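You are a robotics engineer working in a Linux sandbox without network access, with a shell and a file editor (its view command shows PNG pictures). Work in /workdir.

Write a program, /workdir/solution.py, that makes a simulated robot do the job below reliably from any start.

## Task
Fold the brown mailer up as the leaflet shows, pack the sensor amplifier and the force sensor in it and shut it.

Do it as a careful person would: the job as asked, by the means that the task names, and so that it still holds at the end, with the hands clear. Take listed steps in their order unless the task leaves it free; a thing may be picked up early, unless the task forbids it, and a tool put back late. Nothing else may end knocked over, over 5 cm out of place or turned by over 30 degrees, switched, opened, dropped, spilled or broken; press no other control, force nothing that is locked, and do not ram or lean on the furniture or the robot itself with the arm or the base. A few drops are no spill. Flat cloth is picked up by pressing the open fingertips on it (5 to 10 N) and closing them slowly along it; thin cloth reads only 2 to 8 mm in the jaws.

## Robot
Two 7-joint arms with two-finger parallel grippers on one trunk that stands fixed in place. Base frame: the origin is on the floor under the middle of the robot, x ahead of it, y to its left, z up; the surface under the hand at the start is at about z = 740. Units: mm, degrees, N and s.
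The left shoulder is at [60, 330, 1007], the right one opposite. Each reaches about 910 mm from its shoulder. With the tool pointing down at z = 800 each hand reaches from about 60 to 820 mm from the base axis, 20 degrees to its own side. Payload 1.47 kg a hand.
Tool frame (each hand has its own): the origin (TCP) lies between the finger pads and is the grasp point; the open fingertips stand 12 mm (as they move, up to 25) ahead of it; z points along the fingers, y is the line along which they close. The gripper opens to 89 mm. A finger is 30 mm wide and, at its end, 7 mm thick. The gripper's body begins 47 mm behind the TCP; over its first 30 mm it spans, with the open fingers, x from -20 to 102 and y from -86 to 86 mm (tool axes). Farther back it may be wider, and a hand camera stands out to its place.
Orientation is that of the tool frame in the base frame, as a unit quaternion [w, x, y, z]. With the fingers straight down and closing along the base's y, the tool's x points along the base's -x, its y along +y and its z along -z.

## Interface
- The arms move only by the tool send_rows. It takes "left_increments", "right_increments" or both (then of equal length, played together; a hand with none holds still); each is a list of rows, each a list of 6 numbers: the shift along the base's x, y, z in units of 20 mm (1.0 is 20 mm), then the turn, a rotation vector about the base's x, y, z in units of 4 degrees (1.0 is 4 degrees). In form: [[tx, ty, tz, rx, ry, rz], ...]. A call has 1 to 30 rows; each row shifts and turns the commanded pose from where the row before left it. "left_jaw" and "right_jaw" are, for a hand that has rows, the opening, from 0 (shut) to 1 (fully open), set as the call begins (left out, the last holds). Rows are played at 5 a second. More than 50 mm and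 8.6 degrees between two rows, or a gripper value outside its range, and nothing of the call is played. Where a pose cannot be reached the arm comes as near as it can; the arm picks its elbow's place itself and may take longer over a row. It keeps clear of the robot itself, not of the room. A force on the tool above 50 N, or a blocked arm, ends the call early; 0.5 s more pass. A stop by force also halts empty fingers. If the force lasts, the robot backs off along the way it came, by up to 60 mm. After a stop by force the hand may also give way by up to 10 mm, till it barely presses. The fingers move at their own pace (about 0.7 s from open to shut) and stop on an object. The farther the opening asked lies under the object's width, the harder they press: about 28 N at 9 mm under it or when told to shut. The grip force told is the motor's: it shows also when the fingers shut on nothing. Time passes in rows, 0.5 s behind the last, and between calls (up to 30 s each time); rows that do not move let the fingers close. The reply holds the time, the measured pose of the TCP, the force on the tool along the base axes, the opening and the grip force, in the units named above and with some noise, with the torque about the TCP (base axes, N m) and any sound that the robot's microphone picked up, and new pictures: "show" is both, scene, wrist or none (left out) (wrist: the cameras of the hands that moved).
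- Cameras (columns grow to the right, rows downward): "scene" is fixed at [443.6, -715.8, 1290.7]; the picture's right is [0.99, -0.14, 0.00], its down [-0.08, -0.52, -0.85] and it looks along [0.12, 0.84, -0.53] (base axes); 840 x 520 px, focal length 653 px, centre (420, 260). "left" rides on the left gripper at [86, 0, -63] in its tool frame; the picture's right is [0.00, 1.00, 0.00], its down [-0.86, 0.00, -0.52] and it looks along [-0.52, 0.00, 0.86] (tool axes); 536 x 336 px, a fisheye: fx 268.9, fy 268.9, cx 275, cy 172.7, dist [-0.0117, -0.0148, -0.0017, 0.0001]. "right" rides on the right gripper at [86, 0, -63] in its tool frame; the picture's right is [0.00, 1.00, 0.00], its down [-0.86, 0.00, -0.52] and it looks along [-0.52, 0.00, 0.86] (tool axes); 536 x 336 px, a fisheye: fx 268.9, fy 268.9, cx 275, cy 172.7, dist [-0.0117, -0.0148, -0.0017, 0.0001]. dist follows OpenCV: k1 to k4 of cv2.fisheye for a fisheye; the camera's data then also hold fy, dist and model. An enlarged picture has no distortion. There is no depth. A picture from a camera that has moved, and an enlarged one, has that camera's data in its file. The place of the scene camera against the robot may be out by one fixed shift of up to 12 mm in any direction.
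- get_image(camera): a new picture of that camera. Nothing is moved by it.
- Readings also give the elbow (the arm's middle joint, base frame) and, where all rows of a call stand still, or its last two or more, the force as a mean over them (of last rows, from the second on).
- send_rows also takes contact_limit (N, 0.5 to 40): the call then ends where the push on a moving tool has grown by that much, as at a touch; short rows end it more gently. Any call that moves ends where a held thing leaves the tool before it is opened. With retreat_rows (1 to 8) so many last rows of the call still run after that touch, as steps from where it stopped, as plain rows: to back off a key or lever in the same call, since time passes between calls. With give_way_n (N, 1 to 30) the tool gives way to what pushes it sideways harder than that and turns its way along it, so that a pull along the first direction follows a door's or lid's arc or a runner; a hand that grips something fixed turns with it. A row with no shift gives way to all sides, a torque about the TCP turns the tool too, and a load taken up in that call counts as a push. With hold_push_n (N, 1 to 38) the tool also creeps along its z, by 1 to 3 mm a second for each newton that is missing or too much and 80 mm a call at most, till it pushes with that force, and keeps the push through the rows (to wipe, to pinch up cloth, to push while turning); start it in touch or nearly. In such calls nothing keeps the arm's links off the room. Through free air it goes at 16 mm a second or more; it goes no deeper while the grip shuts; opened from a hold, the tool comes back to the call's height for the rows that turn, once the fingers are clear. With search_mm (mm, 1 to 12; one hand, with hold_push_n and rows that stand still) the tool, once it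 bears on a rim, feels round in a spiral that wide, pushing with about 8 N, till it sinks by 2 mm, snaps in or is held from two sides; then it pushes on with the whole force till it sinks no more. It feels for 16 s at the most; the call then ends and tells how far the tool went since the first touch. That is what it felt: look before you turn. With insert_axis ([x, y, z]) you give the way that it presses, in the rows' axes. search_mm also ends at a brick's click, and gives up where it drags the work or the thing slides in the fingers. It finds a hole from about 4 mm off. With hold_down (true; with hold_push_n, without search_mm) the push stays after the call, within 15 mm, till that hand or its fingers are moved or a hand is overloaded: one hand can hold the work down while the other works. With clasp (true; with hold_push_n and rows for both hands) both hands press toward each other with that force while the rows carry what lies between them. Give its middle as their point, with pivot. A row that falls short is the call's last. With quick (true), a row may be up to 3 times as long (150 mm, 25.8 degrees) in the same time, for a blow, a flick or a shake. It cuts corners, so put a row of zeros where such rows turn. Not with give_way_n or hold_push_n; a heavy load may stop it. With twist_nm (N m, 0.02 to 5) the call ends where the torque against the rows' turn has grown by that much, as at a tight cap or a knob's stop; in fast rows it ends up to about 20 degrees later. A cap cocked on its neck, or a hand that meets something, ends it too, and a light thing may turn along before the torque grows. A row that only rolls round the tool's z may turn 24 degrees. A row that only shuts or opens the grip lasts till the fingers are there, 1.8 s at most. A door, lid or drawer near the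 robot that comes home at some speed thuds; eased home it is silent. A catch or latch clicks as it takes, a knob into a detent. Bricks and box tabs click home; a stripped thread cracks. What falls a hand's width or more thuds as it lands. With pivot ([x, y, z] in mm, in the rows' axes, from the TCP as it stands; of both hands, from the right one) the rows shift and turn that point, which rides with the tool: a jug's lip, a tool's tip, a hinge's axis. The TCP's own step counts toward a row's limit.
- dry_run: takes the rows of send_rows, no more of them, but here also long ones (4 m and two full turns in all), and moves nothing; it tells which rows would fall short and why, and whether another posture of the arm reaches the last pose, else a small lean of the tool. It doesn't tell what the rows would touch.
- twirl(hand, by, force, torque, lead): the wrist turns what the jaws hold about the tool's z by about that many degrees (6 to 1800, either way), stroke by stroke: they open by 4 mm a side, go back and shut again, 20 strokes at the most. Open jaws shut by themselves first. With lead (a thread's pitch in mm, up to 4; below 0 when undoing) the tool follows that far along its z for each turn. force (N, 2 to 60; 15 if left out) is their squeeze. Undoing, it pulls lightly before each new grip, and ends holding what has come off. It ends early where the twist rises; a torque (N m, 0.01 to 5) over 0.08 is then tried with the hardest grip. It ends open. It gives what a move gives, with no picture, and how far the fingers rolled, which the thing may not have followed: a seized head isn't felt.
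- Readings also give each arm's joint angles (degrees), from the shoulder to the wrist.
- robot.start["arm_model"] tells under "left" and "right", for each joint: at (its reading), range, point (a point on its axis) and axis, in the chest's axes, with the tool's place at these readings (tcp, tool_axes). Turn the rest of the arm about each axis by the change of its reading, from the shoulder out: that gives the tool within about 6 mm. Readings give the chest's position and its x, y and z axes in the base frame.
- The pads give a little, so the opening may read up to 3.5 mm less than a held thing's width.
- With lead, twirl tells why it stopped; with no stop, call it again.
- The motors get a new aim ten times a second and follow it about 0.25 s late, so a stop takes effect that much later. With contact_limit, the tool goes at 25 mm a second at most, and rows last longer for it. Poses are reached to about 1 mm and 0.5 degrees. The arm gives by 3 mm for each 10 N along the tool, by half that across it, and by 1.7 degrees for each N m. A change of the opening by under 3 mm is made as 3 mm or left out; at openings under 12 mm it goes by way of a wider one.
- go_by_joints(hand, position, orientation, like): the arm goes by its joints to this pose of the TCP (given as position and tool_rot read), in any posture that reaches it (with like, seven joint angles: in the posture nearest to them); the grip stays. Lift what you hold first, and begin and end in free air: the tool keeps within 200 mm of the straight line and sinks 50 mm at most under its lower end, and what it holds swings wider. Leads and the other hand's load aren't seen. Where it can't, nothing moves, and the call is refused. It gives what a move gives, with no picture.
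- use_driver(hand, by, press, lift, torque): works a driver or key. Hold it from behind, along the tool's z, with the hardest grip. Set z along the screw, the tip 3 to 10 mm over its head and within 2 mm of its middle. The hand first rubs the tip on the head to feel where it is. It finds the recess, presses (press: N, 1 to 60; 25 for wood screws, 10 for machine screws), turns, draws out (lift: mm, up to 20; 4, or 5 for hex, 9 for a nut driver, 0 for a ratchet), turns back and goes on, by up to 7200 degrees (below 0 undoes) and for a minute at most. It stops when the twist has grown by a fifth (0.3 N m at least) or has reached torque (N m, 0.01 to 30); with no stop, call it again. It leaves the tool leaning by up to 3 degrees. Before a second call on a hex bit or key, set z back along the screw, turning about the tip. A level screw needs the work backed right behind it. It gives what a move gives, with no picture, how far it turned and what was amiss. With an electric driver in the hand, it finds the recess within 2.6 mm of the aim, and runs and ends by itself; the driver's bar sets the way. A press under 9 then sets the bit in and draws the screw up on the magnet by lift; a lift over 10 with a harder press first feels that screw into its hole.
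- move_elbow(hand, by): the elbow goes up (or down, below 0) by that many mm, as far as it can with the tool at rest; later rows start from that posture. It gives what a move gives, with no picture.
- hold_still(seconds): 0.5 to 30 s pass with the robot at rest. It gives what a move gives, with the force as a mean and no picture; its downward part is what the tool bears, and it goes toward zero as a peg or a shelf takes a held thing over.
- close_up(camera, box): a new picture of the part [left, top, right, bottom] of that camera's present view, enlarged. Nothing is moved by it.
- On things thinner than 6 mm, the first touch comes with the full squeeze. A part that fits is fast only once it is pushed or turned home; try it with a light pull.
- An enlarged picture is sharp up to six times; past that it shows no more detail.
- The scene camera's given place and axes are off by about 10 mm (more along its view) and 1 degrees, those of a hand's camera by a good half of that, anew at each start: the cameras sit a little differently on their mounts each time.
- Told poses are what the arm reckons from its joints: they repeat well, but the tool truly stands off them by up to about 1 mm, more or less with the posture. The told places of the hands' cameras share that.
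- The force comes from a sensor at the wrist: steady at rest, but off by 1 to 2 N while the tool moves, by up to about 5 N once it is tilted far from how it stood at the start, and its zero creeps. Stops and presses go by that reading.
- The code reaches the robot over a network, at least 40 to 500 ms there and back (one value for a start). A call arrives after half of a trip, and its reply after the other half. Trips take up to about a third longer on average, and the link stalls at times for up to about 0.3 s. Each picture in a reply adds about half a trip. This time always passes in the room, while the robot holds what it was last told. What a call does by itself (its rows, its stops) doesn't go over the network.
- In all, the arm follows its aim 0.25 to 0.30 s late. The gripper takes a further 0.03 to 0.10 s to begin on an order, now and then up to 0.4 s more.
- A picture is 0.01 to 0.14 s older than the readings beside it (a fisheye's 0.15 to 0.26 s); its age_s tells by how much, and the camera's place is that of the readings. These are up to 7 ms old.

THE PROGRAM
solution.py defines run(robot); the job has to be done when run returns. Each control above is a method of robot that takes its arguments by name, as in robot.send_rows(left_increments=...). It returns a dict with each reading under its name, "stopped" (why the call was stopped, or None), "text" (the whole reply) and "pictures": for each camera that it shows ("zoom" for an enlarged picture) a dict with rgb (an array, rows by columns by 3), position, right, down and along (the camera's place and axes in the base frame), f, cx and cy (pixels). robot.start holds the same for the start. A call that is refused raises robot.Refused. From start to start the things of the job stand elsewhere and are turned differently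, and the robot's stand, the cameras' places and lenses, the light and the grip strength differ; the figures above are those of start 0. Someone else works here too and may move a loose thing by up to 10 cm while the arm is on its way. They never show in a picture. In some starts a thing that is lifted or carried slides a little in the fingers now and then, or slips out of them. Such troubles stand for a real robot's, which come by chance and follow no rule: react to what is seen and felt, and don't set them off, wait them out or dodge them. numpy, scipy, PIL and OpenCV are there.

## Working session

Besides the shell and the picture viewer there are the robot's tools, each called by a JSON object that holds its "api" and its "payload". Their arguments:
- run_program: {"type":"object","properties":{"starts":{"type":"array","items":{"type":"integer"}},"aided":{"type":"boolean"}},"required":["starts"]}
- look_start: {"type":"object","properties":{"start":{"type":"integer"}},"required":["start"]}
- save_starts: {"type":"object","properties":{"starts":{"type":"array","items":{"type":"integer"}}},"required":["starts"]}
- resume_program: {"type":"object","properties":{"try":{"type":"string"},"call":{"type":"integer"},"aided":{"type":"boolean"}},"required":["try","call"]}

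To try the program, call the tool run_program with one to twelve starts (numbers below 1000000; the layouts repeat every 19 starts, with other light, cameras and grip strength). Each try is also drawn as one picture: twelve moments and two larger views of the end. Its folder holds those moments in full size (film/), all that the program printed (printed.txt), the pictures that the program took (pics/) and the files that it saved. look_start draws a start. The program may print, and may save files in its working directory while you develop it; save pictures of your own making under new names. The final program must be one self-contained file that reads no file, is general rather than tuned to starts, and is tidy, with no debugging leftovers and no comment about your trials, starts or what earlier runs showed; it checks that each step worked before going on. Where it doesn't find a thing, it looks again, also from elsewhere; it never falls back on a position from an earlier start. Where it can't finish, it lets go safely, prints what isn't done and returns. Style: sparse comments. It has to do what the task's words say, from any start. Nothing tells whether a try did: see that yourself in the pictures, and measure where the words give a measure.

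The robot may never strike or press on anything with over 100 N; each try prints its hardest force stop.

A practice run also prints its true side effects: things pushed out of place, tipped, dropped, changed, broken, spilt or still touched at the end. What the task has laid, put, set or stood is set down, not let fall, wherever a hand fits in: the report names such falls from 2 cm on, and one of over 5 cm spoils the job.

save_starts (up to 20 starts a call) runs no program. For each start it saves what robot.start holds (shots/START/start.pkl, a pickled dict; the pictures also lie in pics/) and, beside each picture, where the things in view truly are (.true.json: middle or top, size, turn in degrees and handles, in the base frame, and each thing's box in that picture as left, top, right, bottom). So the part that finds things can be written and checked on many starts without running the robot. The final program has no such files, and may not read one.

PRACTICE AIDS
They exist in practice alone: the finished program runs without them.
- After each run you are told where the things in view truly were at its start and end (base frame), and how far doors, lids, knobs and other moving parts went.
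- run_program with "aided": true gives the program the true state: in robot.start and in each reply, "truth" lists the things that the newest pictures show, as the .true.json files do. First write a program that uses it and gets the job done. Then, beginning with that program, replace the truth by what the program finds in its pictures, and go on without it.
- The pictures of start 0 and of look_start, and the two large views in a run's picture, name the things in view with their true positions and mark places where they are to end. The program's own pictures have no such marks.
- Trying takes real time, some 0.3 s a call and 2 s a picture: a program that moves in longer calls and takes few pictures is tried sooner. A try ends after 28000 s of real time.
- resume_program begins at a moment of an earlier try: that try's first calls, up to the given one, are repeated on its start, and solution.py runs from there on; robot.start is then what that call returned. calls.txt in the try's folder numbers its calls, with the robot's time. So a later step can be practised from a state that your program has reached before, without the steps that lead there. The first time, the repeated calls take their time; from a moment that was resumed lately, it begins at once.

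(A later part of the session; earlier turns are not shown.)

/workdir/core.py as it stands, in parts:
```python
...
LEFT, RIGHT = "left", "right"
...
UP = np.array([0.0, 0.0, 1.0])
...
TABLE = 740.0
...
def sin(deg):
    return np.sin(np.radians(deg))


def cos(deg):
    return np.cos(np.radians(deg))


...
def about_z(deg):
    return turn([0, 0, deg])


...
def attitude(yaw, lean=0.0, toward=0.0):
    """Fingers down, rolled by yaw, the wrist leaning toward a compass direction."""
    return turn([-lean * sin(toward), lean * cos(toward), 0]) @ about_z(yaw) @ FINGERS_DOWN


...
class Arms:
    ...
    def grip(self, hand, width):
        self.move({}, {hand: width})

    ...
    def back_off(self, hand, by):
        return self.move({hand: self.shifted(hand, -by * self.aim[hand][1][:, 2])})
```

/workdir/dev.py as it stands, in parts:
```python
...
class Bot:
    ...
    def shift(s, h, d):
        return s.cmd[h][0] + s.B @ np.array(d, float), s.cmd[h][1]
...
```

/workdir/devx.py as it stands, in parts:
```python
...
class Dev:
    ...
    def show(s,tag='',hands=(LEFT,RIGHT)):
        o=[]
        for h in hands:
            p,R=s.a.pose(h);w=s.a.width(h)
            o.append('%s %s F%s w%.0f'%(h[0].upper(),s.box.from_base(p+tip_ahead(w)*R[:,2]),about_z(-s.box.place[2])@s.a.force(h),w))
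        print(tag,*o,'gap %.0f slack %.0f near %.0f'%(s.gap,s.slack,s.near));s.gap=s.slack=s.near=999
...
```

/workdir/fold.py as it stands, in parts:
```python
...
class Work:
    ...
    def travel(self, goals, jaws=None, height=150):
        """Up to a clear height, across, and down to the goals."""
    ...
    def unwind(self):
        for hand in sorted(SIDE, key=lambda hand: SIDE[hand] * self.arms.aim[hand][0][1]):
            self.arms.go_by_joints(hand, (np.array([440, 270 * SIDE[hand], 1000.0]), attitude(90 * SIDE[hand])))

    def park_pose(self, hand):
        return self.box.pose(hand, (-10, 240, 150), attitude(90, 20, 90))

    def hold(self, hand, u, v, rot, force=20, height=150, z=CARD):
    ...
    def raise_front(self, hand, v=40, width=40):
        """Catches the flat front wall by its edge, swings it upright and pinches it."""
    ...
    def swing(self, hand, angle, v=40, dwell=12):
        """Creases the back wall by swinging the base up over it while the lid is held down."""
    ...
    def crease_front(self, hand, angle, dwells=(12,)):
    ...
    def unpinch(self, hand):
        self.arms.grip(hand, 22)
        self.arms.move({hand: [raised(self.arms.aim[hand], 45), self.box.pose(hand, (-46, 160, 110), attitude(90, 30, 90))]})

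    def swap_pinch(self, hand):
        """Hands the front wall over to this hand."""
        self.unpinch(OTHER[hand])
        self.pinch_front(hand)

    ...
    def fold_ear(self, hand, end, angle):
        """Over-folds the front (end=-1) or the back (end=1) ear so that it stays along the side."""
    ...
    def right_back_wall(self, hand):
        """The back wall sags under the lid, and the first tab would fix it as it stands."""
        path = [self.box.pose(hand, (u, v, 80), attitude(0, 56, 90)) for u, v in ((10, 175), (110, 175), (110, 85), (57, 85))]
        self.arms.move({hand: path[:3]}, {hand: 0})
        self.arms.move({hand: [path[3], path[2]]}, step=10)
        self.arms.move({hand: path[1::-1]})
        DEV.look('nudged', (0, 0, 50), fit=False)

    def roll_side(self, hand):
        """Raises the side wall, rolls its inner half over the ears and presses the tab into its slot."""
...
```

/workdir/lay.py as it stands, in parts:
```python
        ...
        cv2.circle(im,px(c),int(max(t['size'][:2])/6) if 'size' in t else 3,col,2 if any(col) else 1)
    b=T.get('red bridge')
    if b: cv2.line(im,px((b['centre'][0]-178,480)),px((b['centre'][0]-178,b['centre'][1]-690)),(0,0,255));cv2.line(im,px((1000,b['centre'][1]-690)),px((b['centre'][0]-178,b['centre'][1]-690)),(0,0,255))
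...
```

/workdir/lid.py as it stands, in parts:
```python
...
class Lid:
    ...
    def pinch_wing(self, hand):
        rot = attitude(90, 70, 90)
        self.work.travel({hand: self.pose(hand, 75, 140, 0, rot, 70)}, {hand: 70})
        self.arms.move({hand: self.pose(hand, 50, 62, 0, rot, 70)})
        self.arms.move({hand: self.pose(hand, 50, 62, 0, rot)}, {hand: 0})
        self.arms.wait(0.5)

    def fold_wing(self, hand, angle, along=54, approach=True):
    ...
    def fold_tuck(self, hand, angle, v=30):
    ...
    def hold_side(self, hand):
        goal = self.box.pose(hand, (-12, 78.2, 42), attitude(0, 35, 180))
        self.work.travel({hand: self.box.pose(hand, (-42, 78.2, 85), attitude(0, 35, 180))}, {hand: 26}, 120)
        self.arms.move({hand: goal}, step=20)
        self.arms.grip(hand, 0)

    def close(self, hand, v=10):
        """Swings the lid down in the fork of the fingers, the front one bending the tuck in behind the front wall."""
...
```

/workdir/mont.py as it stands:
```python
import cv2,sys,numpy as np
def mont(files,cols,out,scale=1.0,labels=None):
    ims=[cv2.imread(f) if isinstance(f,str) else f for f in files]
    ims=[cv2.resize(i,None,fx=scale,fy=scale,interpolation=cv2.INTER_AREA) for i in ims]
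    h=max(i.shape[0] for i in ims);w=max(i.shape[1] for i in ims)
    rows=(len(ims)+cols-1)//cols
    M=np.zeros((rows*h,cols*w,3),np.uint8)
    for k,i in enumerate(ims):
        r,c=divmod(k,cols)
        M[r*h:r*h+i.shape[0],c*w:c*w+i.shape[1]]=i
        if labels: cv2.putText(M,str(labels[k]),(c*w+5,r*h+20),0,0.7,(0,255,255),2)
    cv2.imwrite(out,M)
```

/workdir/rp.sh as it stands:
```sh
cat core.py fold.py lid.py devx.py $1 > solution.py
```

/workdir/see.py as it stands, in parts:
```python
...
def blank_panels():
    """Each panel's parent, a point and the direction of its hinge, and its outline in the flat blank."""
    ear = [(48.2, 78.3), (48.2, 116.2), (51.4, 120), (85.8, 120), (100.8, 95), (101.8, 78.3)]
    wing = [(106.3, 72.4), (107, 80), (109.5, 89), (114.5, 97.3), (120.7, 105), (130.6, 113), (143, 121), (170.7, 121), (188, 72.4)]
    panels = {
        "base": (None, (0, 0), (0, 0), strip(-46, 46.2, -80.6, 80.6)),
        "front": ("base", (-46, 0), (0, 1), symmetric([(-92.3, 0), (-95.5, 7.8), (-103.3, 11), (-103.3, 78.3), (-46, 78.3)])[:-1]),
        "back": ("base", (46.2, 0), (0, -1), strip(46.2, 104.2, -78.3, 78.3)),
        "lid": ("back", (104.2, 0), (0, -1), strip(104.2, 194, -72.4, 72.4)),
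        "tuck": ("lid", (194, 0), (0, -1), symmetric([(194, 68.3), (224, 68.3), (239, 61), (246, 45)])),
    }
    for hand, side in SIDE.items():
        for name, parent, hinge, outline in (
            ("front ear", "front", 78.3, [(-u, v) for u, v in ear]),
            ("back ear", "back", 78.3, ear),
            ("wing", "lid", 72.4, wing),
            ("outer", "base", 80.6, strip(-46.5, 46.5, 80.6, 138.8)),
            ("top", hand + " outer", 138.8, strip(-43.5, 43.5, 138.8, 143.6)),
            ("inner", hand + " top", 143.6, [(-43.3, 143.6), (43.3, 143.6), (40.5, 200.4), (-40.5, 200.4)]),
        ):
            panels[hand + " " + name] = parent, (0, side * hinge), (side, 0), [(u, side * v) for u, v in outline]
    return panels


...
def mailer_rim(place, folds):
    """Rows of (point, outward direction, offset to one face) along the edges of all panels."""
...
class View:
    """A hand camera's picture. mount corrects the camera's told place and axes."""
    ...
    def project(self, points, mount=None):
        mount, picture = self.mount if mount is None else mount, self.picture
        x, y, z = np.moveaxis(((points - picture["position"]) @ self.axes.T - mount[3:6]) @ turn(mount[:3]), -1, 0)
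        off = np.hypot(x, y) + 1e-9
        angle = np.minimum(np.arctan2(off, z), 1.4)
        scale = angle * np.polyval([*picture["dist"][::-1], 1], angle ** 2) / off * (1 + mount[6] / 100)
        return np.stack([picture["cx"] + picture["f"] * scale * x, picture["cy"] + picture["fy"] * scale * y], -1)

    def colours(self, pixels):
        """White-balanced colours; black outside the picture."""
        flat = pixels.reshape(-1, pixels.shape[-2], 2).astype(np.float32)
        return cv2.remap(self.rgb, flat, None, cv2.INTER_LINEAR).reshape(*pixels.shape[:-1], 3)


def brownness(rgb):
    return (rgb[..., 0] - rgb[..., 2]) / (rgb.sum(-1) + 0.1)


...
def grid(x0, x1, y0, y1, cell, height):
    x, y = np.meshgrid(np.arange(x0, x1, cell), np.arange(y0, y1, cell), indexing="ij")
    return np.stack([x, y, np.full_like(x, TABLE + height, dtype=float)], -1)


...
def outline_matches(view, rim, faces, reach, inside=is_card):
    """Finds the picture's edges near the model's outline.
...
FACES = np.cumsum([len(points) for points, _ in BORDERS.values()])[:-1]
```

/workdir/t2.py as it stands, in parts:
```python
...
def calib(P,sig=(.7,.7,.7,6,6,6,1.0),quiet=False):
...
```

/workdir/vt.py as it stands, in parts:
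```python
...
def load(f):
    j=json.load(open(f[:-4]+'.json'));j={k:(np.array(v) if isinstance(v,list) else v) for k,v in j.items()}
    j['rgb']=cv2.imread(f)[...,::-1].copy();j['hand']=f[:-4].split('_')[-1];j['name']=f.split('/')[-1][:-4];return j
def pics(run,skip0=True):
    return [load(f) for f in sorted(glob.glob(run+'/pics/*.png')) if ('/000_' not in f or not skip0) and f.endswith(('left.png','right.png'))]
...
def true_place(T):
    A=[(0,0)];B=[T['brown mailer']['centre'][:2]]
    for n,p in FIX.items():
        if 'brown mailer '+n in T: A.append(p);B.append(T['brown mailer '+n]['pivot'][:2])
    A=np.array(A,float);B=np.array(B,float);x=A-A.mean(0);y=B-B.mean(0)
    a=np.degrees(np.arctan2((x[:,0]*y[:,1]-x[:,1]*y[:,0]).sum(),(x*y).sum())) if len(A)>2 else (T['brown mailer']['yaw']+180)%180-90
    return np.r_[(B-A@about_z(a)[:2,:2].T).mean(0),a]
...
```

View /workdir/v/a.png

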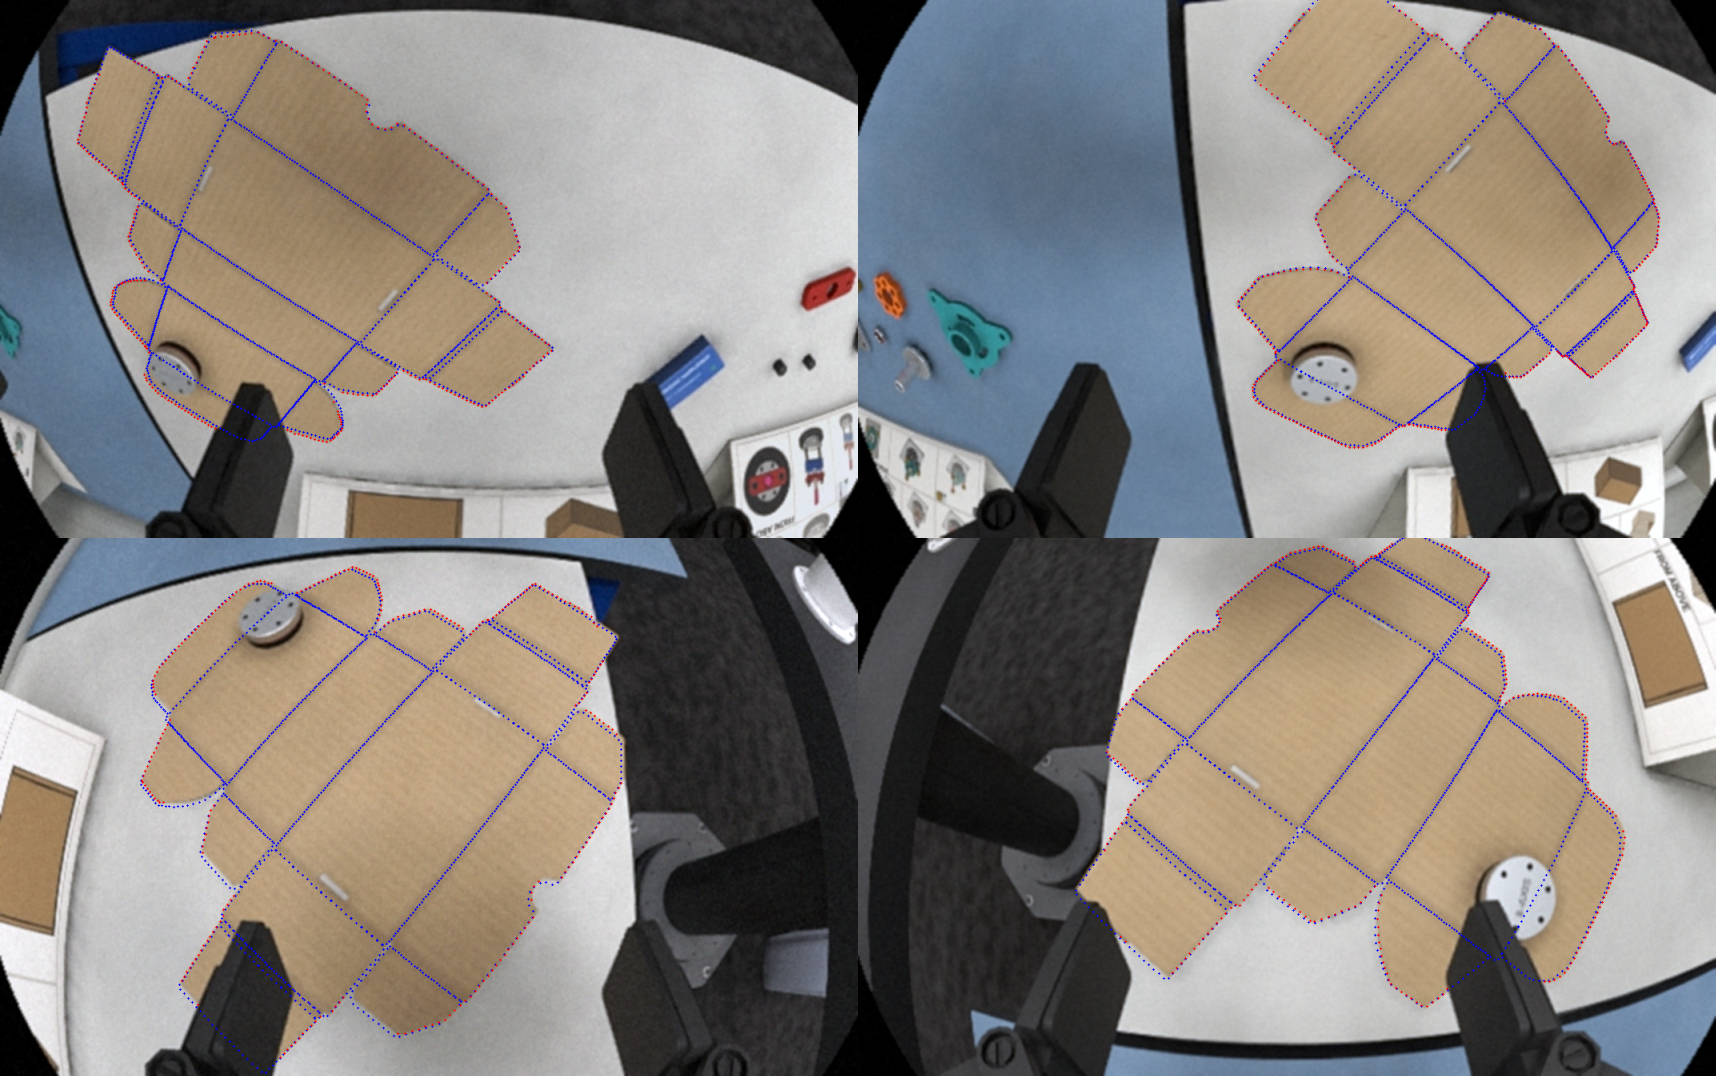

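```bash
cd /workdir && cat > t3.py <<'E'
from t2 import *
k=7;acc=0;W=0
u,v=np.meshgrid(np.arange(-115,260,1/k*2),np.arange(-215,215,1/k*2))
for s in (2,8,9,17):
    run='runs/041_start%d'%s;P=pics(run)
    place,V,M=calib(P[:8],quiet=True)
    pts=np.stack([u,v,0*u],-1)@about_z(place[2]).T+[place[0],place[1],TABLE+1.4]
    for w in V[2:]:
        c=w.colours(w.project(pts));d=pts-w.picture['position'];cosv=-d[...,2]/np.linalg.norm(d,axis=-1)
        wt=(c.sum(-1)>1.2)*np.clip(cosv-.75,0,1)**2*(brownness(c)>-.04)
        acc=acc+c*wt[...,None];W=W+wt
acc=acc+acc[::-1];W=W+W[::-1]
im=acc/(W[...,None]+1e-9);np.save('v/avg.npy',im.astype('f4'))
b=im[...,0]-im[...,2]
from skimage import measure
E
sed -i '$d' t3.py; cat >> t3.py <<'E'
im=np.clip(im[...,::-1]*230,0,255).astype('u1').copy()
px=lambda p:((np.array(p)-[-115,-215])*k/2*8).round().astype('i4')
for *_,o in PANELS.values(): cv2.polylines(im,[px(o)],True,(255,0,0),1,cv2.LINE_AA,3)
cv2.imwrite('v/a.png',im[im.shape[0]//2-20:])
lev=np.median(b[b>.15])/2
c=max(cv2.findContours((b>lev).astype('u1'),cv2.RETR_EXTERNAL,cv2.CHAIN_APPROX_NONE)[0],key=len)
q=cv2.approxPolyDP(c,1.6,True)[:,0]*2/k+[-115,-215]
print([tuple(p) for p in q[q[:,1]>=0].round(1).tolist()])
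E
python3 t3.py
```

```text
[(-93.0, 2.4), (-94.1, 5.3), (-97.6, 9.0), (-101.3, 10.4), (-103.3, 13.6), (-103.3, 74.7), (-101.6, 80.7), (-100.7, 94.1), (-87.0, 117.9), (-85.6, 119.0), (-53.0, 119.6), (-48.1, 115.9), (-47.0, 116.1), (-46.4, 118.1), (-46.4, 135.9), (-43.0, 141.3), (-40.4, 197.0), (-39.3, 198.7), (-13.3, 199.0), (-7.9, 200.4), (7.3, 200.4), (11.3, 199.0), (37.9, 199.0), (39.9, 197.9), (40.4, 195.9), (43.0, 141.0), (43.6, 139.6), (45.6, 137.9), (46.4, 135.6), (46.4, 118.7), (47.0, 116.4), (48.1, 115.9), (51.3, 118.7), (53.6, 119.6), (85.6, 119.3), (87.3, 117.6), (99.9, 96.4), (101.0, 92.1), (101.6, 80.7), (104.7, 73.9), (105.6, 73.9), (106.4, 75.3), (107.3, 81.0), (109.6, 87.3), (115.6, 97.3), (122.7, 105.6), (132.4, 114.1), (140.1, 119.9), (144.4, 122.1), (169.0, 122.1), (171.6, 119.6), (187.9, 74.4), (189.6, 73.3), (191.3, 73.3), (193.3, 70.1), (195.3, 69.0), (214.1, 69.3), (214.4, 68.4), (222.1, 68.4), (222.1, 67.3), (229.6, 66.4), (234.7, 63.9), (240.4, 59.3), (243.9, 53.6), (245.6, 44.7), (245.3, 26.1), (246.1, 14.4)]
```

View /workdir/v/a.png

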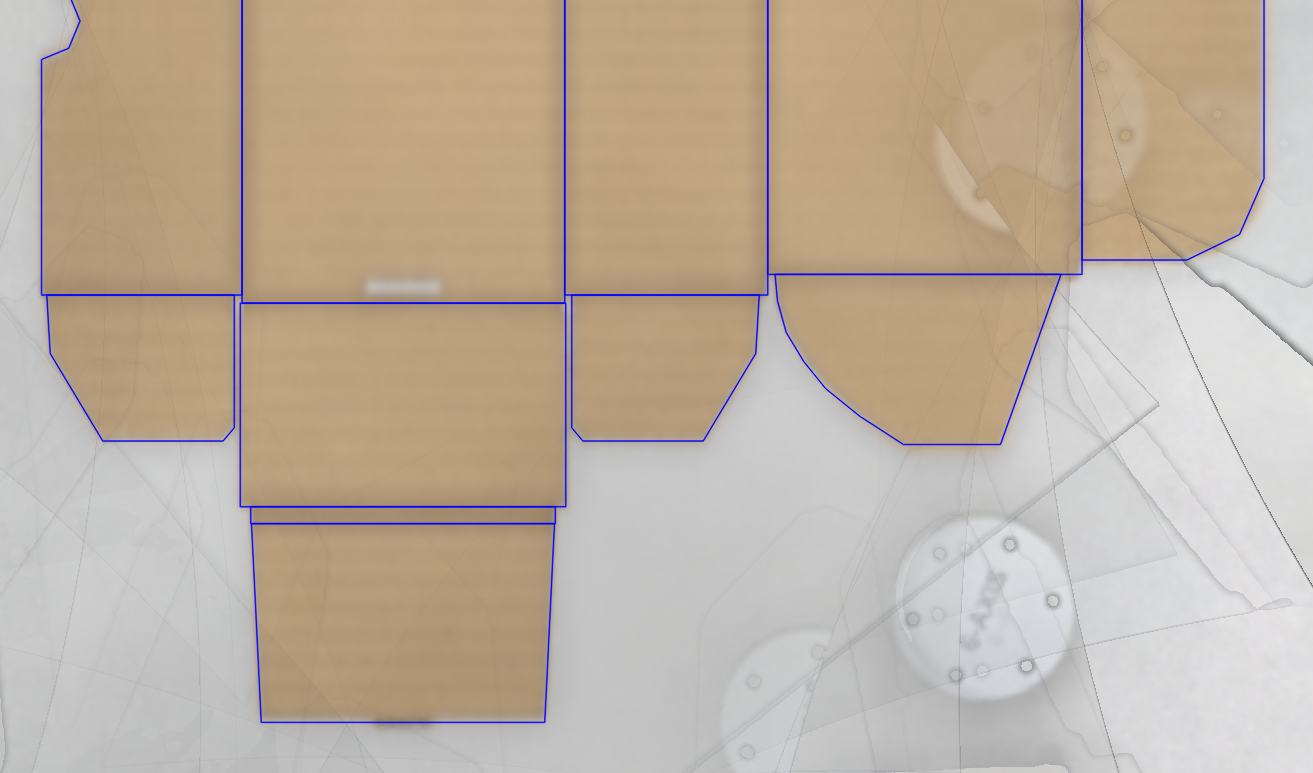

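```bash
cd /workdir && python3 - <<'E'
s=open('see.py').read()
s=s.replace("ear = [(48.2, 78.3), (48.2, 116.2), (51.4, 120), (85.8, 120), (100.8, 95), (101.8, 78.3)]","ear = [(48.2, 78.3), (48.2, 116), (52, 119.7), (86.2, 119.7), (100.7, 95), (101.8, 78.3)]")
s=s.replace("wing = [(106.3, 72.4), (107, 80), (109.5, 89), (114.5, 97.3), (120.7, 105), (130.6, 113), (143, 121), (170.7, 121), (188, 72.4)]","wing = [(106, 72.4), (107, 81), (109.6, 87.5), (115.4, 97.3), (122.6, 105.7), (132.3, 114.2), (143, 122.3), (170.6, 122.3), (188.6, 72.4)]")
s=s.replace("[(-92.3, 0), (-95.5, 7.8), (-103.3, 11), (-103.3, 78.3), (-46, 78.3)])[:-1]","[(-92.7, 2.4), (-97, 8.8), (-103.3, 11), (-103.3, 78.3), (-46, 78.3)])")
s=s.replace("[(194, 68.3), (224, 68.3), (239, 61), (246, 45)]","[(194, 68.7), (220, 68.7), (231, 66.3), (239.5, 60.5), (244.2, 53), (245.8, 44)]")
s=s.replace("(40.5, 200.4), (-40.5, 200.4)","(40.3, 199.4), (-40.3, 199.4)")
open('see.py','w').write(s)
E
cat > t3.py <<'E'
from t2 import *
for s in (2,8,9,17):
    run='runs/041_start%d'%s;P=pics(run);T=json.load(open(run+'/truth.json'))
    for sig in ((.7,.7,.7,5,5,8,1.0),(.7,.7,.7,5,5,8,.01)):
        place,V,M=calib(P[:8],sig,True);print(s,'err',place-true_place(T),V[0].mount,V[1].mount)
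    rim=mailer_rim(place,{})
    out=[]
    for v in V:
        i,f,px,n,_=outline_matches(v,rim,FACES,3)
        def res(x):
            r=mailer_rim(x,{});return ((v.project(r[i,0]+f*r[i,2])-px)*n).sum(1)
        o=least_squares(res,place,loss='cauchy',f_scale=.5);out.append(np.r_[o.x-place,np.median(abs(res(o.x))),np.median(res(o.x))])
    print(np.array(out).T)
E
python3 t3.py
```

```text
2 err [1.25 0.07 0.21] [ 0.44  0.24 -0.57 -3.03 -4.97  4.77  0.01] [ 0.05  0.14 -0.01  3.77  1.39  6.72  0.28]
2 err [1.28 0.09 0.21] [ 0.44  0.24 -0.57 -3.05 -5.01  4.84  0.  ] [0.04 0.12 0.   3.89 1.25 7.86 0.  ]
[[-0.82  0.01  0.    0.32 -1.92  1.09 -0.04 -0.35]
 [ 0.42 -0.14 -0.52  0.08 -2.19  1.48  0.01 -0.08]
 [-0.16 -0.05  0.03 -0.   -0.08  0.01  0.05  0.09]
 [ 0.19  0.17  0.41  0.16  0.3   0.29  0.17  0.26]
 [-0.04 -0.1  -0.25  0.05  0.24 -0.19  0.11  0.17]]
8 err [-0.42  0.64 -0.02] [  0.45  -0.08   0.24   4.35   1.12 -11.49   0.8 ] [ -0.     0.     0.28  -7.84   0.84 -16.89   0.06]
8 err [-0.4   0.57 -0.04] [ 0.28  0.04  0.27  3.64 -0.04 -8.17  0.  ] [ -0.02  -0.01   0.29  -7.8    0.73 -16.64   0.  ]
[[ 0.52  0.4   0.38 -0.1   0.31 -0.09 -0.29 -0.27]
 [-1.92 -0.05  0.33  0.03 -1.2   1.12 -0.12  0.28]
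 [-0.25 -0.1  -0.18  0.02  0.01  0.07  0.25 -0.06]
 [ 0.16  0.11  0.54  0.13  0.14  0.14  0.22  0.09]
 [ 0.12 -0.03  0.52 -0.03  0.02  0.1  -0.08  0.02]]
9 err [ 1.53 -0.18  0.55] [ 0.39  0.79 -1.21 -0.03  1.78  6.13 -1.08] [-0.1   0.46 -0.34 -1.34  3.55  8.33  0.06]
9 err [ 1.47 -0.06  0.64] [ 0.51  0.59 -1.31  2.37  2.34 -0.16 -0.  ] [-0.08  0.55 -0.41 -1.89  3.59  8.42  0.  ]
[[ 0.7   0.03 -1.71 -0.02 -1.59  0.69 -0.59  0.08]
 [-0.12  0.19 -1.3  -1.16  0.32  0.73  0.84  0.26]
 [ 0.35 -0.13  0.33 -0.01 -0.19 -0.09  0.21  0.02]
 [ 0.15  0.1   0.25  0.19  0.58  0.2   0.23  0.12]
 [ 0.09 -0.   -0.06 -0.12 -0.44 -0.12 -0.13  0.09]]
17 err [ 1.19 -0.29 -0.  ] [-0.13 -0.36 -0.12 -0.97 -1.54  3.39 -1.13] [-0.31 -0.33 -0.29 -5.17  2.4  -2.24 -0.48]
17 err [ 1.15 -0.46  0.02] [-0.13 -0.54 -0.14 -0.17 -1.47 -0.74 -0.  ] [-0.28 -0.23 -0.32 -5.74  2.61 -4.07 -0.  ]
[[-0.45 -0.49 -0.06  0.11  0.51  0.1   0.34 -0.04]
 [ 0.63 -1.55  0.34 -1.41  1.27 -0.07  3.92 -0.97]
 [ 0.06  0.01 -0.07  0.03  0.1  -0.03  0.09  0.02]
 [ 0.13  0.25  0.18  0.24  0.18  0.17  0.27  0.12]
 [-0.05 -0.23 -0.09 -0.22  0.01 -0.08  0.23  0.05]]
```

```bash
cd /workdir && cat >> see.py <<'E'


def is_blue(rgb):
    return (brownness(rgb) < -0.26) & (rgb[..., 2] > 1.4 * rgb[..., 1]) & (rgb[..., 2] > 0.2)


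def amplifiers(view, points, cell):
    """Blue blocks of the amplifier's size, as (score, x, y, direction of the long side)."""
    top, foot = (is_blue(view.colours(view.project(points + z * UP))) for z in (17, 0))
    hulls = np.zeros((2, *top.shape), np.uint8)
    for mask, hull in zip((top, foot), hulls):
        mask = cv2.morphologyEx(mask.astype(np.uint8), cv2.MORPH_CLOSE, np.ones((int(8 / cell) | 1,) * 2, np.uint8))
        for contour in cv2.findContours(mask, cv2.RETR_EXTERNAL, cv2.CHAIN_APPROX_SIMPLE)[0]:
            cv2.fillConvexPoly(hull, cv2.convexHull(contour), 1)
    found = []
    for contour in cv2.findContours(hulls[0] & hulls[1], cv2.RETR_EXTERNAL, cv2.CHAIN_APPROX_SIMPLE)[0]:
        corners = cv2.boxPoints(cv2.minAreaRect(contour))[:, ::-1] * cell + points[0, 0, :2]
        short, long = sorted((corners[1] - corners[0], corners[2] - corners[1]), key=np.linalg.norm)
        error = np.hypot(np.linalg.norm(long) + cell - 70, np.linalg.norm(short) + cell - 42)
        if error < 30:
            found.append((1 - error / 30, *corners.mean(0), np.degrees(np.arctan2(long[1], long[0]))))
    return found


def force_sensors(view, points, cell):
    """Pale discs with a ring of six dark holes, as (score, x, y, 0)."""
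    rgb = view.colours(view.project(points + 18.5 * UP))
    grey = np.log(rgb.mean(-1) + 0.1)
    holes = cv2.GaussianBlur(grey, None, 4 / cell) - cv2.GaussianBlur(grey, None, 1.3 / cell)
    pale = cv2.blur((np.abs(brownness(rgb)) < 0.08) * np.float32(1) * (rgb.min(-1) > 0.3), (int(30 / cell) | 1,) * 2)
    ring = [ndimage.shift(holes, -19 / cell * np.array([cos(a), sin(a)]), order=1) for a in range(0, 360, 6)]
    score = np.max([np.min(ring[k::10], 0) - np.max(ring[(k + 5) % 10::10], 0).clip(0) for k in range(10)], 0) * (pale > 0.7)
    peaks = (score == ndimage.maximum_filter(score, int(30 / cell))) & (score > 0.02)
    return [(float(score[i, j]), *points[i, j, :2], 0.0) for i, j in np.argwhere(peaks)]
E
cat > t4.py <<'E'
from vt import *
G=grid(300,850,-480,450,1.5,0)
def test(tag,v,T,G=G,cell=1.5):
    o=[]
    for fn,n in((amplifiers,'sensor amplifier'),(force_sensors,'force sensor')):
        c=sorted(fn(v,G,cell))[::-1][:3];t=np.array(T[n]['centre']);p=v.project(t)
        vis=(10<p[0]<526 and 10<p[1]<326)
        o.append(('V' if vis else '-')+' '+' '.join('%.2f(%.0f,%.0f)'%(s,x-t[0],y-t[1]) for s,x,y,a in c))
    print(tag,'|'.join('%-46s'%x for x in o))
t0=time.time()
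for s in (2,8,9,17):
    run='runs/041_start%d'%s;P=pics(run);T=json.load(open(run+'/truth.json'))
    for p in P[:2]+P[8:]: test('%d %s'%(s,p['name']),View(p,np.zeros(7)),T)
print((time.time()-t0)/16)
for i in range(19):
    T={t['name']:t for c in ['left','right','scene'] for t in json.load(open(f'shots/{i}/pics/000_{c}.true.json'))['things']}
    for p in pics('shots/%d'%i,False): test('%d %s'%(i,p['hand'][0]),View(p,np.zeros(7)),T)
E
python3 t4.py
```

```text
2 005_left V 0.65(14,5)                                  |V 0.11(10,-8)                                 
2 006_right V 0.25(-282,-523)                             |V 0.14(4,-4)                                  
2 021_left V 0.79(11,2)                                  |-                                             
2 023_right -                                             |V 0.38(2,-4)                                  
8 005_left V                                             |V 0.10(2,0)                                   
8 006_right V 0.23(6,-6)                                  |V 0.12(-2,11)                                 
8 020_left V 0.65(6,-7)                                  |V                                             
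8 022_right -                                             |V 0.20(4,8)                                   
9 005_left V 0.61(-0,-8)                                 |V 0.08(-4,-11)                                
9 006_right V                                             |V 0.08(1,-5)                                  
9 021_left V 0.71(-0,-4)                                 |-                                             
9 024_right -                                             |V 0.21(-4,-2)                                 
17 005_left V                                             |V 0.24(0,6)                                   
17 006_right V                                             |V 0.16(-4,4)                                  
17 022_left V 0.74(4,3)                                   |-                                             
17 025_right -                                             |V 0.23(-3,4)                                  
0.32400256395339966
0 l V 0.61(2,-2)                                  |V 0.06(5,-8)                                  
0 r V 0.77(-328,-562) 0.21(3,-4)                  |V 0.13(4,-5)                                  
1 l V 0.69(-11,2)                                 |V 0.06(-22,16)                                
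1 r V 0.45(8,8)                                   |V 0.10(5,2)                                   
2 l V 0.76(12,2)                                  |V 0.07(10,-13)                                
2 r V                                             |V 0.17(2,-4)                                  
3 l V 0.77(-6,2)                                  |V 0.18(-9,5) 0.02(82,371)                     
3 r -                                             |V 0.03(0,5)                                   
4 l V 0.64(9,2)                                   |V 0.13(16,0)                                  
4 r V 0.81(-229,-530) 0.17(18,17)                 |V 0.20(16,-1)                                 
5 l V 0.71(-4,10)                                 |V 0.06(-7,10)                                 
5 r V                                             |V 0.17(5,-0)                                  
6 l V 0.53(1,-8)                                  |V 0.05(-12,0)                                 
6 r -                                             |V                                             
7 l V 0.20(11,-27)                                |-                                             
7 r V 0.27(3,8)                                   |V 0.13(2,-2)                                  
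8 l V 0.65(3,-6)                                  |V 0.08(1,0)                                   
8 r - 0.21(-1,-10)                                |V 0.12(-4,4) 0.03(122,227)                    
9 l V                                             |-                                             
9 r V 0.39(-400,-444)                             |V 0.06(1,-2)                                  
10 l V 0.52(1,3)                                   |V 0.07(2,6)                                   
10 r V 0.71(-367,-449)                             |V 0.03(-8,-4)                                 
11 l V 0.39(1,-4)                                  |-                                             
11 r -                                             |V 0.24(5,-2)                                  
12 l V 0.61(5,-1)                                  |V 0.09(4,-1)                                  
12 r V                                             |V 0.16(2,0)                                   
13 l V 0.31(-2,-9)                                 |V 0.03(-1,-5)                                 
13 r V 0.33(-5,-7) 0.27(-216,-505)                 |V 0.08(-8,-2)                                 
14 l V 0.51(3,2)                                   |V 0.04(4,2)                                   
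14 r -                                             |V 0.12(-4,-4)                                 
15 l V 0.47(-8,4)                                  |V 0.05(2,4)                                   
15 r V 0.31(-5,-10)                                |V 0.17(-2,-2)                                 
16 l V 0.67(1,3)                                   |V 0.12(6,2)                                   
16 r V 0.25(-312,-485) 0.19(3,2)                   |V 0.06(0,-2)                                  
17 l V                                             |V                                             
17 r V 0.69(-370,-503)                             |V 0.13(-8,5)                                  
18 l V 0.55(-0,6)                                  |V 0.05(-4,8)                                  
18 r V                                             |V 0.20(-10,3)                                 
```

```bash
cd /workdir && cat > t5.py <<'E'
from vt import *
rows=[]
for k in (0,8):
  a=[];b=[]
  for s in (2,8,9,17):
    run='runs/041_start%d'%s;P=pics(run);T=json.load(open(run+'/truth.json'));x,y,_=T['sensor amplifier']['centre']
    v=View(P[k],np.zeros(7));G=grid(x-70,x+70,y-70,y+70,.5,17);c=v.colours(v.project(G))
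    a.append(np.clip(c[...,::-1]*210,0,255).astype('u1'));b.append(np.repeat(is_blue(c)[...,None]*np.uint8(255),3,2))
    m=brownness(c)<-.15;print(s,np.percentile(brownness(c)[m],[10,50,90]),np.median(c[m],0))
  rows+=a+b
mont(rows,8,'v/a.png',.7)
E
python3 t5.py
```

```text
2 [-0.31 -0.26 -0.18] [0.32 0.48 0.82]
8 [-0.27 -0.22 -0.16] [0.38 0.5  0.77]
9 [-0.33 -0.28 -0.19] [0.28 0.43 0.75]
17 [-0.3  -0.24 -0.18] [0.21 0.28 0.46]
2 [-0.3  -0.27 -0.18] [0.25 0.38 0.63]
8 [-0.32 -0.27 -0.2 ] [0.25 0.38 0.64]
9 [-0.3  -0.26 -0.19] [0.22 0.33 0.54]
17 [-0.32 -0.29 -0.19] [0.21 0.33 0.56]
```

View /workdir/v/a.png

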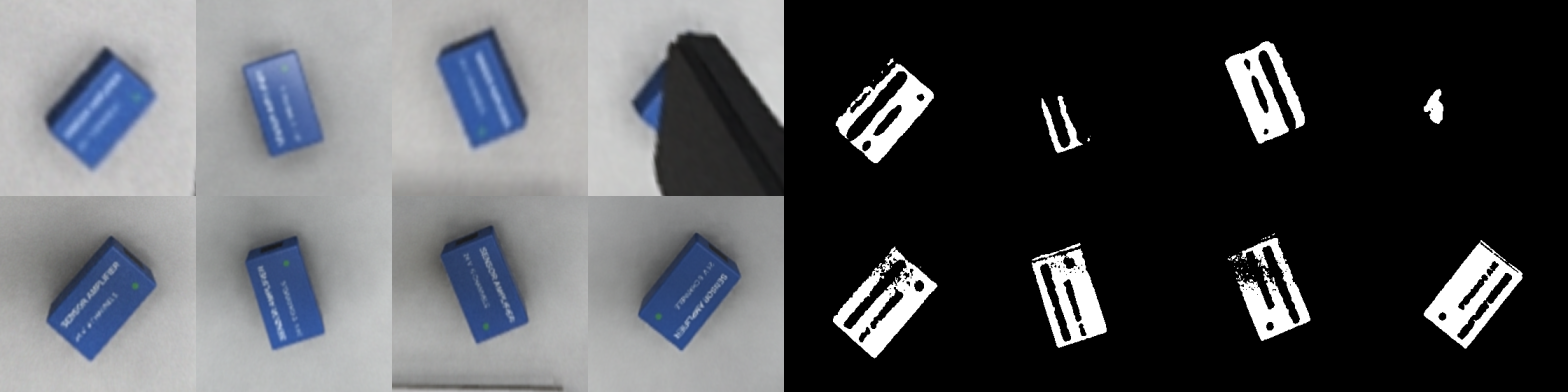

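```bash
cd /workdir
python3 - <<'E'
s=open('see.py').read()
s=s.replace("return (brownness(rgb) < -0.26) & (rgb[..., 2] > 1.4 * rgb[..., 1]) & (rgb[..., 2] > 0.2)","return (brownness(rgb) < -0.11) & (rgb[..., 2] > 1.2 * rgb[..., 1])")
open('see.py','w').write(s)
import json
for i in range(19):
    T={t['name']:t for c in ['left','right','scene'] for t in json.load(open(f'shots/{i}/pics/000_{c}.true.json'))['things']}
    b=T.get('red bridge')
    print(i,(b['centre'][0]-178,b['centre'][1]-690) if b else None,[(n[:8],[round(x) for x in t['centre'][:2]],t['foot_top_z']) for n,t in T.items() if 'centre' in t and not n.startswith(('brown','sensor','force')) and t['centre'][1]<0][:3])
E
python3 t4.py | cut -c1-56 | awk '{printf "%s%s",$0,(NR%3?"":"\n")}' | sed 's/  */ /g'
cat > e7.py <<'E'
import os
def main(robot,a,box,w,d):
    d.quiet=True
    w.unwind();box.place=np.array([float(os.environ['X0']),-55,0])
    w.travel({RIGHT:w.park_pose(RIGHT),LEFT:w.park_pose(LEFT)})
    w.hold(LEFT,25,-25,attitude(180,35,30),28,height=60);d.show('hold')
    w.raise_front(RIGHT);w.swing(RIGHT,146);w.crease_front(RIGHT,145);w.fold_ear(LEFT,1,146);w.fold_ear(LEFT,-1,146);w.swap_pinch(LEFT)
    w.fold_ear(RIGHT,1,146);w.fold_ear(RIGHT,-1,146);w.right_back_wall(RIGHT);d.show('nudge');w.roll_side(RIGHT);w.swap_pinch(RIGHT);w.roll_side(LEFT);w.unpinch(RIGHT)
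    L=Lid(w);L.pinch_wing(RIGHT);d.show('pw');L.fold_wing(LEFT,150);L.fold_tuck(LEFT,140);L.hold_side(LEFT);d.show('hs')
    a.grip(RIGHT,50);a.back_off(RIGHT,85);L.fold_wing(RIGHT,150,34,False);a.grip(LEFT,26);a.back_off(LEFT,60);w.travel({LEFT:w.park_pose(LEFT)});L.close(RIGHT)
E
sh rp.sh e7.py; for x in 440 470 510; do echo X0=$x; X0=$x python3 mock.py 11 | awk '/gap/{printf "%s:%s/%s ",$1,$(NF-4),$(NF-2)}END{print ""}' | sed 's/999/-/g'; done
```

```text
0 (350.0, -360.0) []
1 (300.0, -410.0) []
2 (450.0, -260.0) []
3 (350.0, -310.0) [('lobed di', [543, -694], [740.0, 750.0]), ('brass ca', [532, -777], [740.0, 763.0]), ('output f', [633, -700], [740.0, 794.0])]
4 (350.0, -310.0) []
5 None []
6 (350.0, -310.0) [('lobed di', [543, -694], [740.0, 750.0]), ('brass ca', [532, -777], [740.0, 763.0]), ('drive co', [598, -579], [740.0, 759.0])]
7 (300.0, -360.0) []
8 None []
9 (350.0, -410.0) []
10 (350.0, -310.0) []
11 (350.0, -310.0) []
12 None []
13 None []
14 (400.0, -310.0) [('lobed di', [593, -694], [740.0, 750.0]), ('brass ca', [582, -777], [740.0, 763.0]), ('drive co', [648, -579], [740.0, 759.0])]
15 None []
16 (350.0, -310.0) []
17 None []
18 (300.0, -410.0) []
2 005_left V 0.95(13,4) 2 006_right V 0.87(1,6) 2 021_left V 0.86(8,2) 
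2 023_right - 8 005_left V 0.95(4,-8) 8 006_right V 0.83(1,-8) 
8 020_left V 0.91(3,-7) 8 022_right - 9 005_left V 0.95(-1,-8) 
9 006_right V 0.16(-395,-436) 9 021_left V 0.98(-3,-4) 9 024_right - 
17 005_left V 17 006_right V 0.80(-2,5) 17 022_left V 0.99(2,2) 
17 025_right - 0.30323982238769530 l V 0.93(1,-2) |V 0.0
0 r V 0.81(4,-6) 0.67(-320,-560) |V 0.11 l V 0.89(-12,2) |V 0.01 r V 0.94(7,8) |V 0.1
2 l V 0.95(11,2) |V 0.02 r V 0.79(-3,-0) |V 0.13 l V 0.92(-6,2) |V 0.1
3 r - |V 0.04 l V 0.93(8,2) |V 0.14 r V 0.88(18,19) |V 0.2
5 l V 0.89(-4,10) |V 0.05 r V 0.84(11,5) |V 0.16 l V 0.92(-1,-8) |V 0.0
6 r - 0.15(-261,-355) |V 7 l V 0.98(8,-25) |- 7 r V 0.87(2,6) 0.52(-176,-593) |V 0.1
8 l V 0.92(3,-7) |V 0.08 r - 0.85(0,-16) |V 0.19 l V 0.83(-6,-7) |- 
9 r V 0.77(-1,4) 0.57(-400,-444) |V 0.010 l V 0.84(0,3) |V 0.10 r V 0.88(-368,-449) 0.68(-8,-13) |V 0.
11 l V 0.90(1,-2) |- 11 r - 0.24(20,7) |V 0.12 l V 0.93(4,-1) |V 0.
12 r V 0.93(5,12) |V 0.13 l V 0.97(-2,-4) |V 0.13 r V 0.88(-4,-6) |V 0.
14 l V 0.82(3,2) |V 0.14 r - |V 0.15 l V 0.89(-6,4) |V 0.
15 r V 0.81(-6,-11) |V 0.16 l V 0.96(-0,4) |V 0.16 r V 0.82(5,-1) |V 0.
17 l V 0.33(-102,-615) |V 17 r V 0.80(-3,3) 0.53(-371,-503) |V 0.18 l V 0.95(-3,6) |V 0.
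18 r V 0.90(-8,12) |V 0.X0=440
hold:-/79 up:52/310 up:20/309 pinch:17/79 hold:-/136 swing:20/55 down:28/69 front:15/140 ear:18/189 ear:86/296 ear:95/183 ear:86/302 nudge:95/208 half:-/299 over:40/348 shut:22/324 strip:30/326 half:32/321 over:40/313 shut:22/257 strip:30/260 pw:32/257 w0:-/223 w:-/281 wing:-/284 tuck:64/125 hs:64/176 w0:-/206 w:87/290 wing:95/293 fork:87/86 arc:84/145 arc:-/365 arc:-/365 arc:-/337 arc:-/274 arc:-/276 press:-/278 
X0=470
hold:-/53 up:52/283 up:20/284 pinch:17/53 hold:-/106 swing:20/28 down:28/42 front:15/110 ear:18/159 ear:86/268 ear:95/154 ear:86/273 nudge:95/179 half:-/272 over:40/318 shut:22/298 strip:30/300 half:32/296 over:40/287 shut:22/235 strip:30/238 pw:32/235 w0:-/193 w:-/252 wing:-/255 tuck:64/100 hs:64/153 w0:-/177 w:87/260 wing:95/263 fork:87/60 arc:84/120 arc:-/345 arc:-/345 arc:-/315 arc:-/251 arc:-/253 press:-/254 
X0=510
hold:-/18 up:52/246 up:20/251 pinch:17/18 hold:-/67 swing:20/-10 down:28/5 front:15/70 ear:18/120 ear:86/230 ear:95/115 ear:86/234 nudge:95/140 half:-/235 over:40/279 shut:22/263 strip:30/265 half:32/258 over:40/252 shut:22/204 strip:30/207 pw:32/203 w0:-/153 w:-/214 wing:-/217 tuck:64/66 hs:64/120 w0:-/139 w:87/221 wing:95/223 fork:87/26 arc:84/85 arc:-/316 arc:-/316 arc:-/285 arc:-/218 arc:-/220 press:-/221 
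```

```bash
cd /workdir && grep -h -E "^(ear|front|swing|wing|tuck|up|pinch|shut|over|half|set|grasp|press) L" runs/02[67]*/printed.txt runs/03[789]*/printed.txt | sed 's/gap.*//' | sed 's/  */ /g' | head -40; grep -h "^ear |" runs/027*/printed.txt; grep -h -i "grasp_force" runs/039*/calls.txt | head -2
```

```text
up L [ 26.7 -25.8 8.9] F[-1.3 2.5 26.5] w0 R [-77.5 -40.5 22.5] F[-6.9 -0.3 1. ] w41 
up L [ 26.9 -25.6 8.9] F[-1.6 2.3 27.9] w0 R [-29.7 -39.9 43.9] F[-1.1 -0.5 0. ] w40 
pinch L [-10.3 240.3 149.8] F[-0.1 -0. -0.3] w0 R [-44.3 -40.3 31.4] F[ 0.1 -0.2 0.6] w2 
swing L [174.7 99.9 11.4] F[-2. 1. 19.7] w0 R [131.5 -41.2 86.7] F[ 1. -2.6 4.4] w2 
front L [ 16.2 124.6 11.8] F[-2.9 0.6 25.2] w0 R [ 1.2 20.2 32. ] F[-0.5 0.5 3.1] w20 
ear L [18.8 57.5 18.1] F[-0.2 0.3 0.1] w0 R [-45.5 -37.8 36.4] F[ 1.2 -0.8 0. ] w2 
ear L [-15.4 57.8 17.8] F[ 0.6 0.2 -0.1] w0 R [-45.7 -37.9 36.4] F[ 0.5 -0.5 -0.3] w2 
ear L [-45.7 37.8 36.1] F[0.6 0.4 0. ] w2 R [ 19. -57.5 18.2] F[ 1.6 -0.5 -0.3] w0 
ear L [-46.1 37.6 36.5] F[-0.8 -0.1 0. ] w2 R [-15.2 -58.3 18.5] F[ 2.5 -0.5 -1. ] w0 
half L [-46.1 37.9 37. ] F[-0.2 0.4 -0.2] w2 R [ 0.9 -124.1 85. ] F[ 1.6 -0.4 -1.1] w0 
over L [-46.1 37.7 37. ] F[ 0.1 0.4 -0.8] w2 R [ 2.2 -63.1 48.9] F[ 0.7 -0.7 1.2] w56 
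shut L [-46.1 38.5 36.2] F[-0.3 2.6 -0.2] w2 R [ -0.2 -77.5 11.2] F[ 0.6 -2.2 0.8] w6 
half L [ -0.1 124.5 85.4] F[ 0.6 0.3 -0.4] w0 R [-45.4 -38.2 37.2] F[ 1.1 -0.4 -0.3] w2 
over L [ 1.9 63.7 48.9] F[0.1 0.5 0.2] w56 R [-45.3 -37.3 37.1] F[ 1.1 -0.2 -0.8] w2 
shut L [ 0.1 76.6 11.8] F[-0.5 -1.6 0.1] w6 R [-45.3 -37.3 36.8] F[ 1.8 1. -0.3] w2 
grasp L [142.9 238.4 8.1] F[ 0. 0. -0.2] w42 R [ -11.3 -238. 148.6] F[ 0.7 -0.4 -0.2] w22 
set L [ 6.2 31.4 8.2] F[-0.1 -0. 0.1] w42 R [ -11.3 -238. 148.6] F[ 0.6 -0.3 -0.2] w22 
half L [-48.2 38.4 36.4] F[ 0. 0.4 -0.2] w2 R [ 1.1 -124.3 85.1] F[ 1.7 -0.3 -0.6] w0 
over L [-48. 37.7 37. ] F[ 0.5 -0.1 -0.6] w2 R [ 3.1 -64.4 49.7] F[ 0.2 -0.2 1.1] w56 
shut L [-47.7 39. 36.6] F[ 0.9 2.9 -1.4] w2 R [ 2.2 -76.6 9.2] F[-6.3 -9.4 34.1] w6 
half L [ -0. 124.4 85.2] F[0.5 0.2 0. ] w0 R [-47.6 -37.9 36.9] F[ 1.2 -0.7 -0.3] w2 
over L [ 2.7 63.4 50.6] F[ 0.2 -0.3 0.5] w56 R [-47.7 -37.7 36.9] F[ 1.3 -0. -0.6] w2 
shut L [ 2.8 76.7 6.1] F[-7. 10.8 33. ] w6 R [-47. -39.1 37.3] F[ 2.8 -3. -0.1] w2 
grasp L [143.4 236.7 8. ] F[0.1 0.2 0.1] w42 R [ -8.9 -240.1 149.2] F[ 0.6 -0.5 -0.3] w22 
set L [ 6.6 27.1 10.2] F[-0.1 0.1 0.3] w42 R [ -8.7 -239.8 149.1] F[ 0.5 -0.4 -0.4] w22 
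grasp L [ -9.8 239.6 151.2] F[0.2 0. 0. ] w47 R [ 152.6 -223.1 8.4] F[ 0.2 -0.2 0.5] w50 
set L [ -9.8 239.6 151.2] F[ 0.1 -0.1 0. ] w47 R [ 4.8 -27.5 12.2] F[ 0.2 -0.1 -0.5] w50 
pinch L [ 0.8 242.4 151.1] F[ 0.1 -0. 0. ] w47 R [ 50.1 -61.4 109.4] F[ 1.4 0.4 -0.2] w2 
wing L [ 42.8 52.4 113.1] F[0.8 0.6 0.1] w18 R [ 50.4 -61.5 109.5] F[ 2.1 -0.4 0.1] w2 
tuck L [ 39.2 30.3 124. ] F[ 0.4 0.9 -0.2] w26 R [ 50.5 -61.8 109.5] F[ 1.9 -0.9 -0.1] w2 
wing L [-11.8 78.3 41.2] F[-0.3 -0.6 0.1] w7 R [ 42.2 -51.6 94.2] F[ 2.2 -0.4 -1.5] w18 
press L [-11.9 239.8 149.8] F[0.4 0.1 0. ] w26 R [-39.3 -14.2 62.4] F[ 1.4 -1.3 7.7] w51 
press L [-11.9 239.8 149.7] F[ 0.1 0.3 -0.3] w26 R [-37. -10.3 56.7] F[-0.5 -2.3 5.4] w38 
ear | Lbe 142 back 75 front 90 | d [ 0.8 -0.2 -0.2] 
ear | Lbe 81 Lfe 146 back 74 front 90 | d [0. 0. 0.] 
ear | Lbe 81 Lfe 84 Rbe 143 back 76 front 90 | d [0.8 0.1 0.2] 
ear | Lbe 81 Lfe 84 Rbe 82 Rfe 146 back 75 front 90 | d [-0.2 -0.1  0.2] 
```

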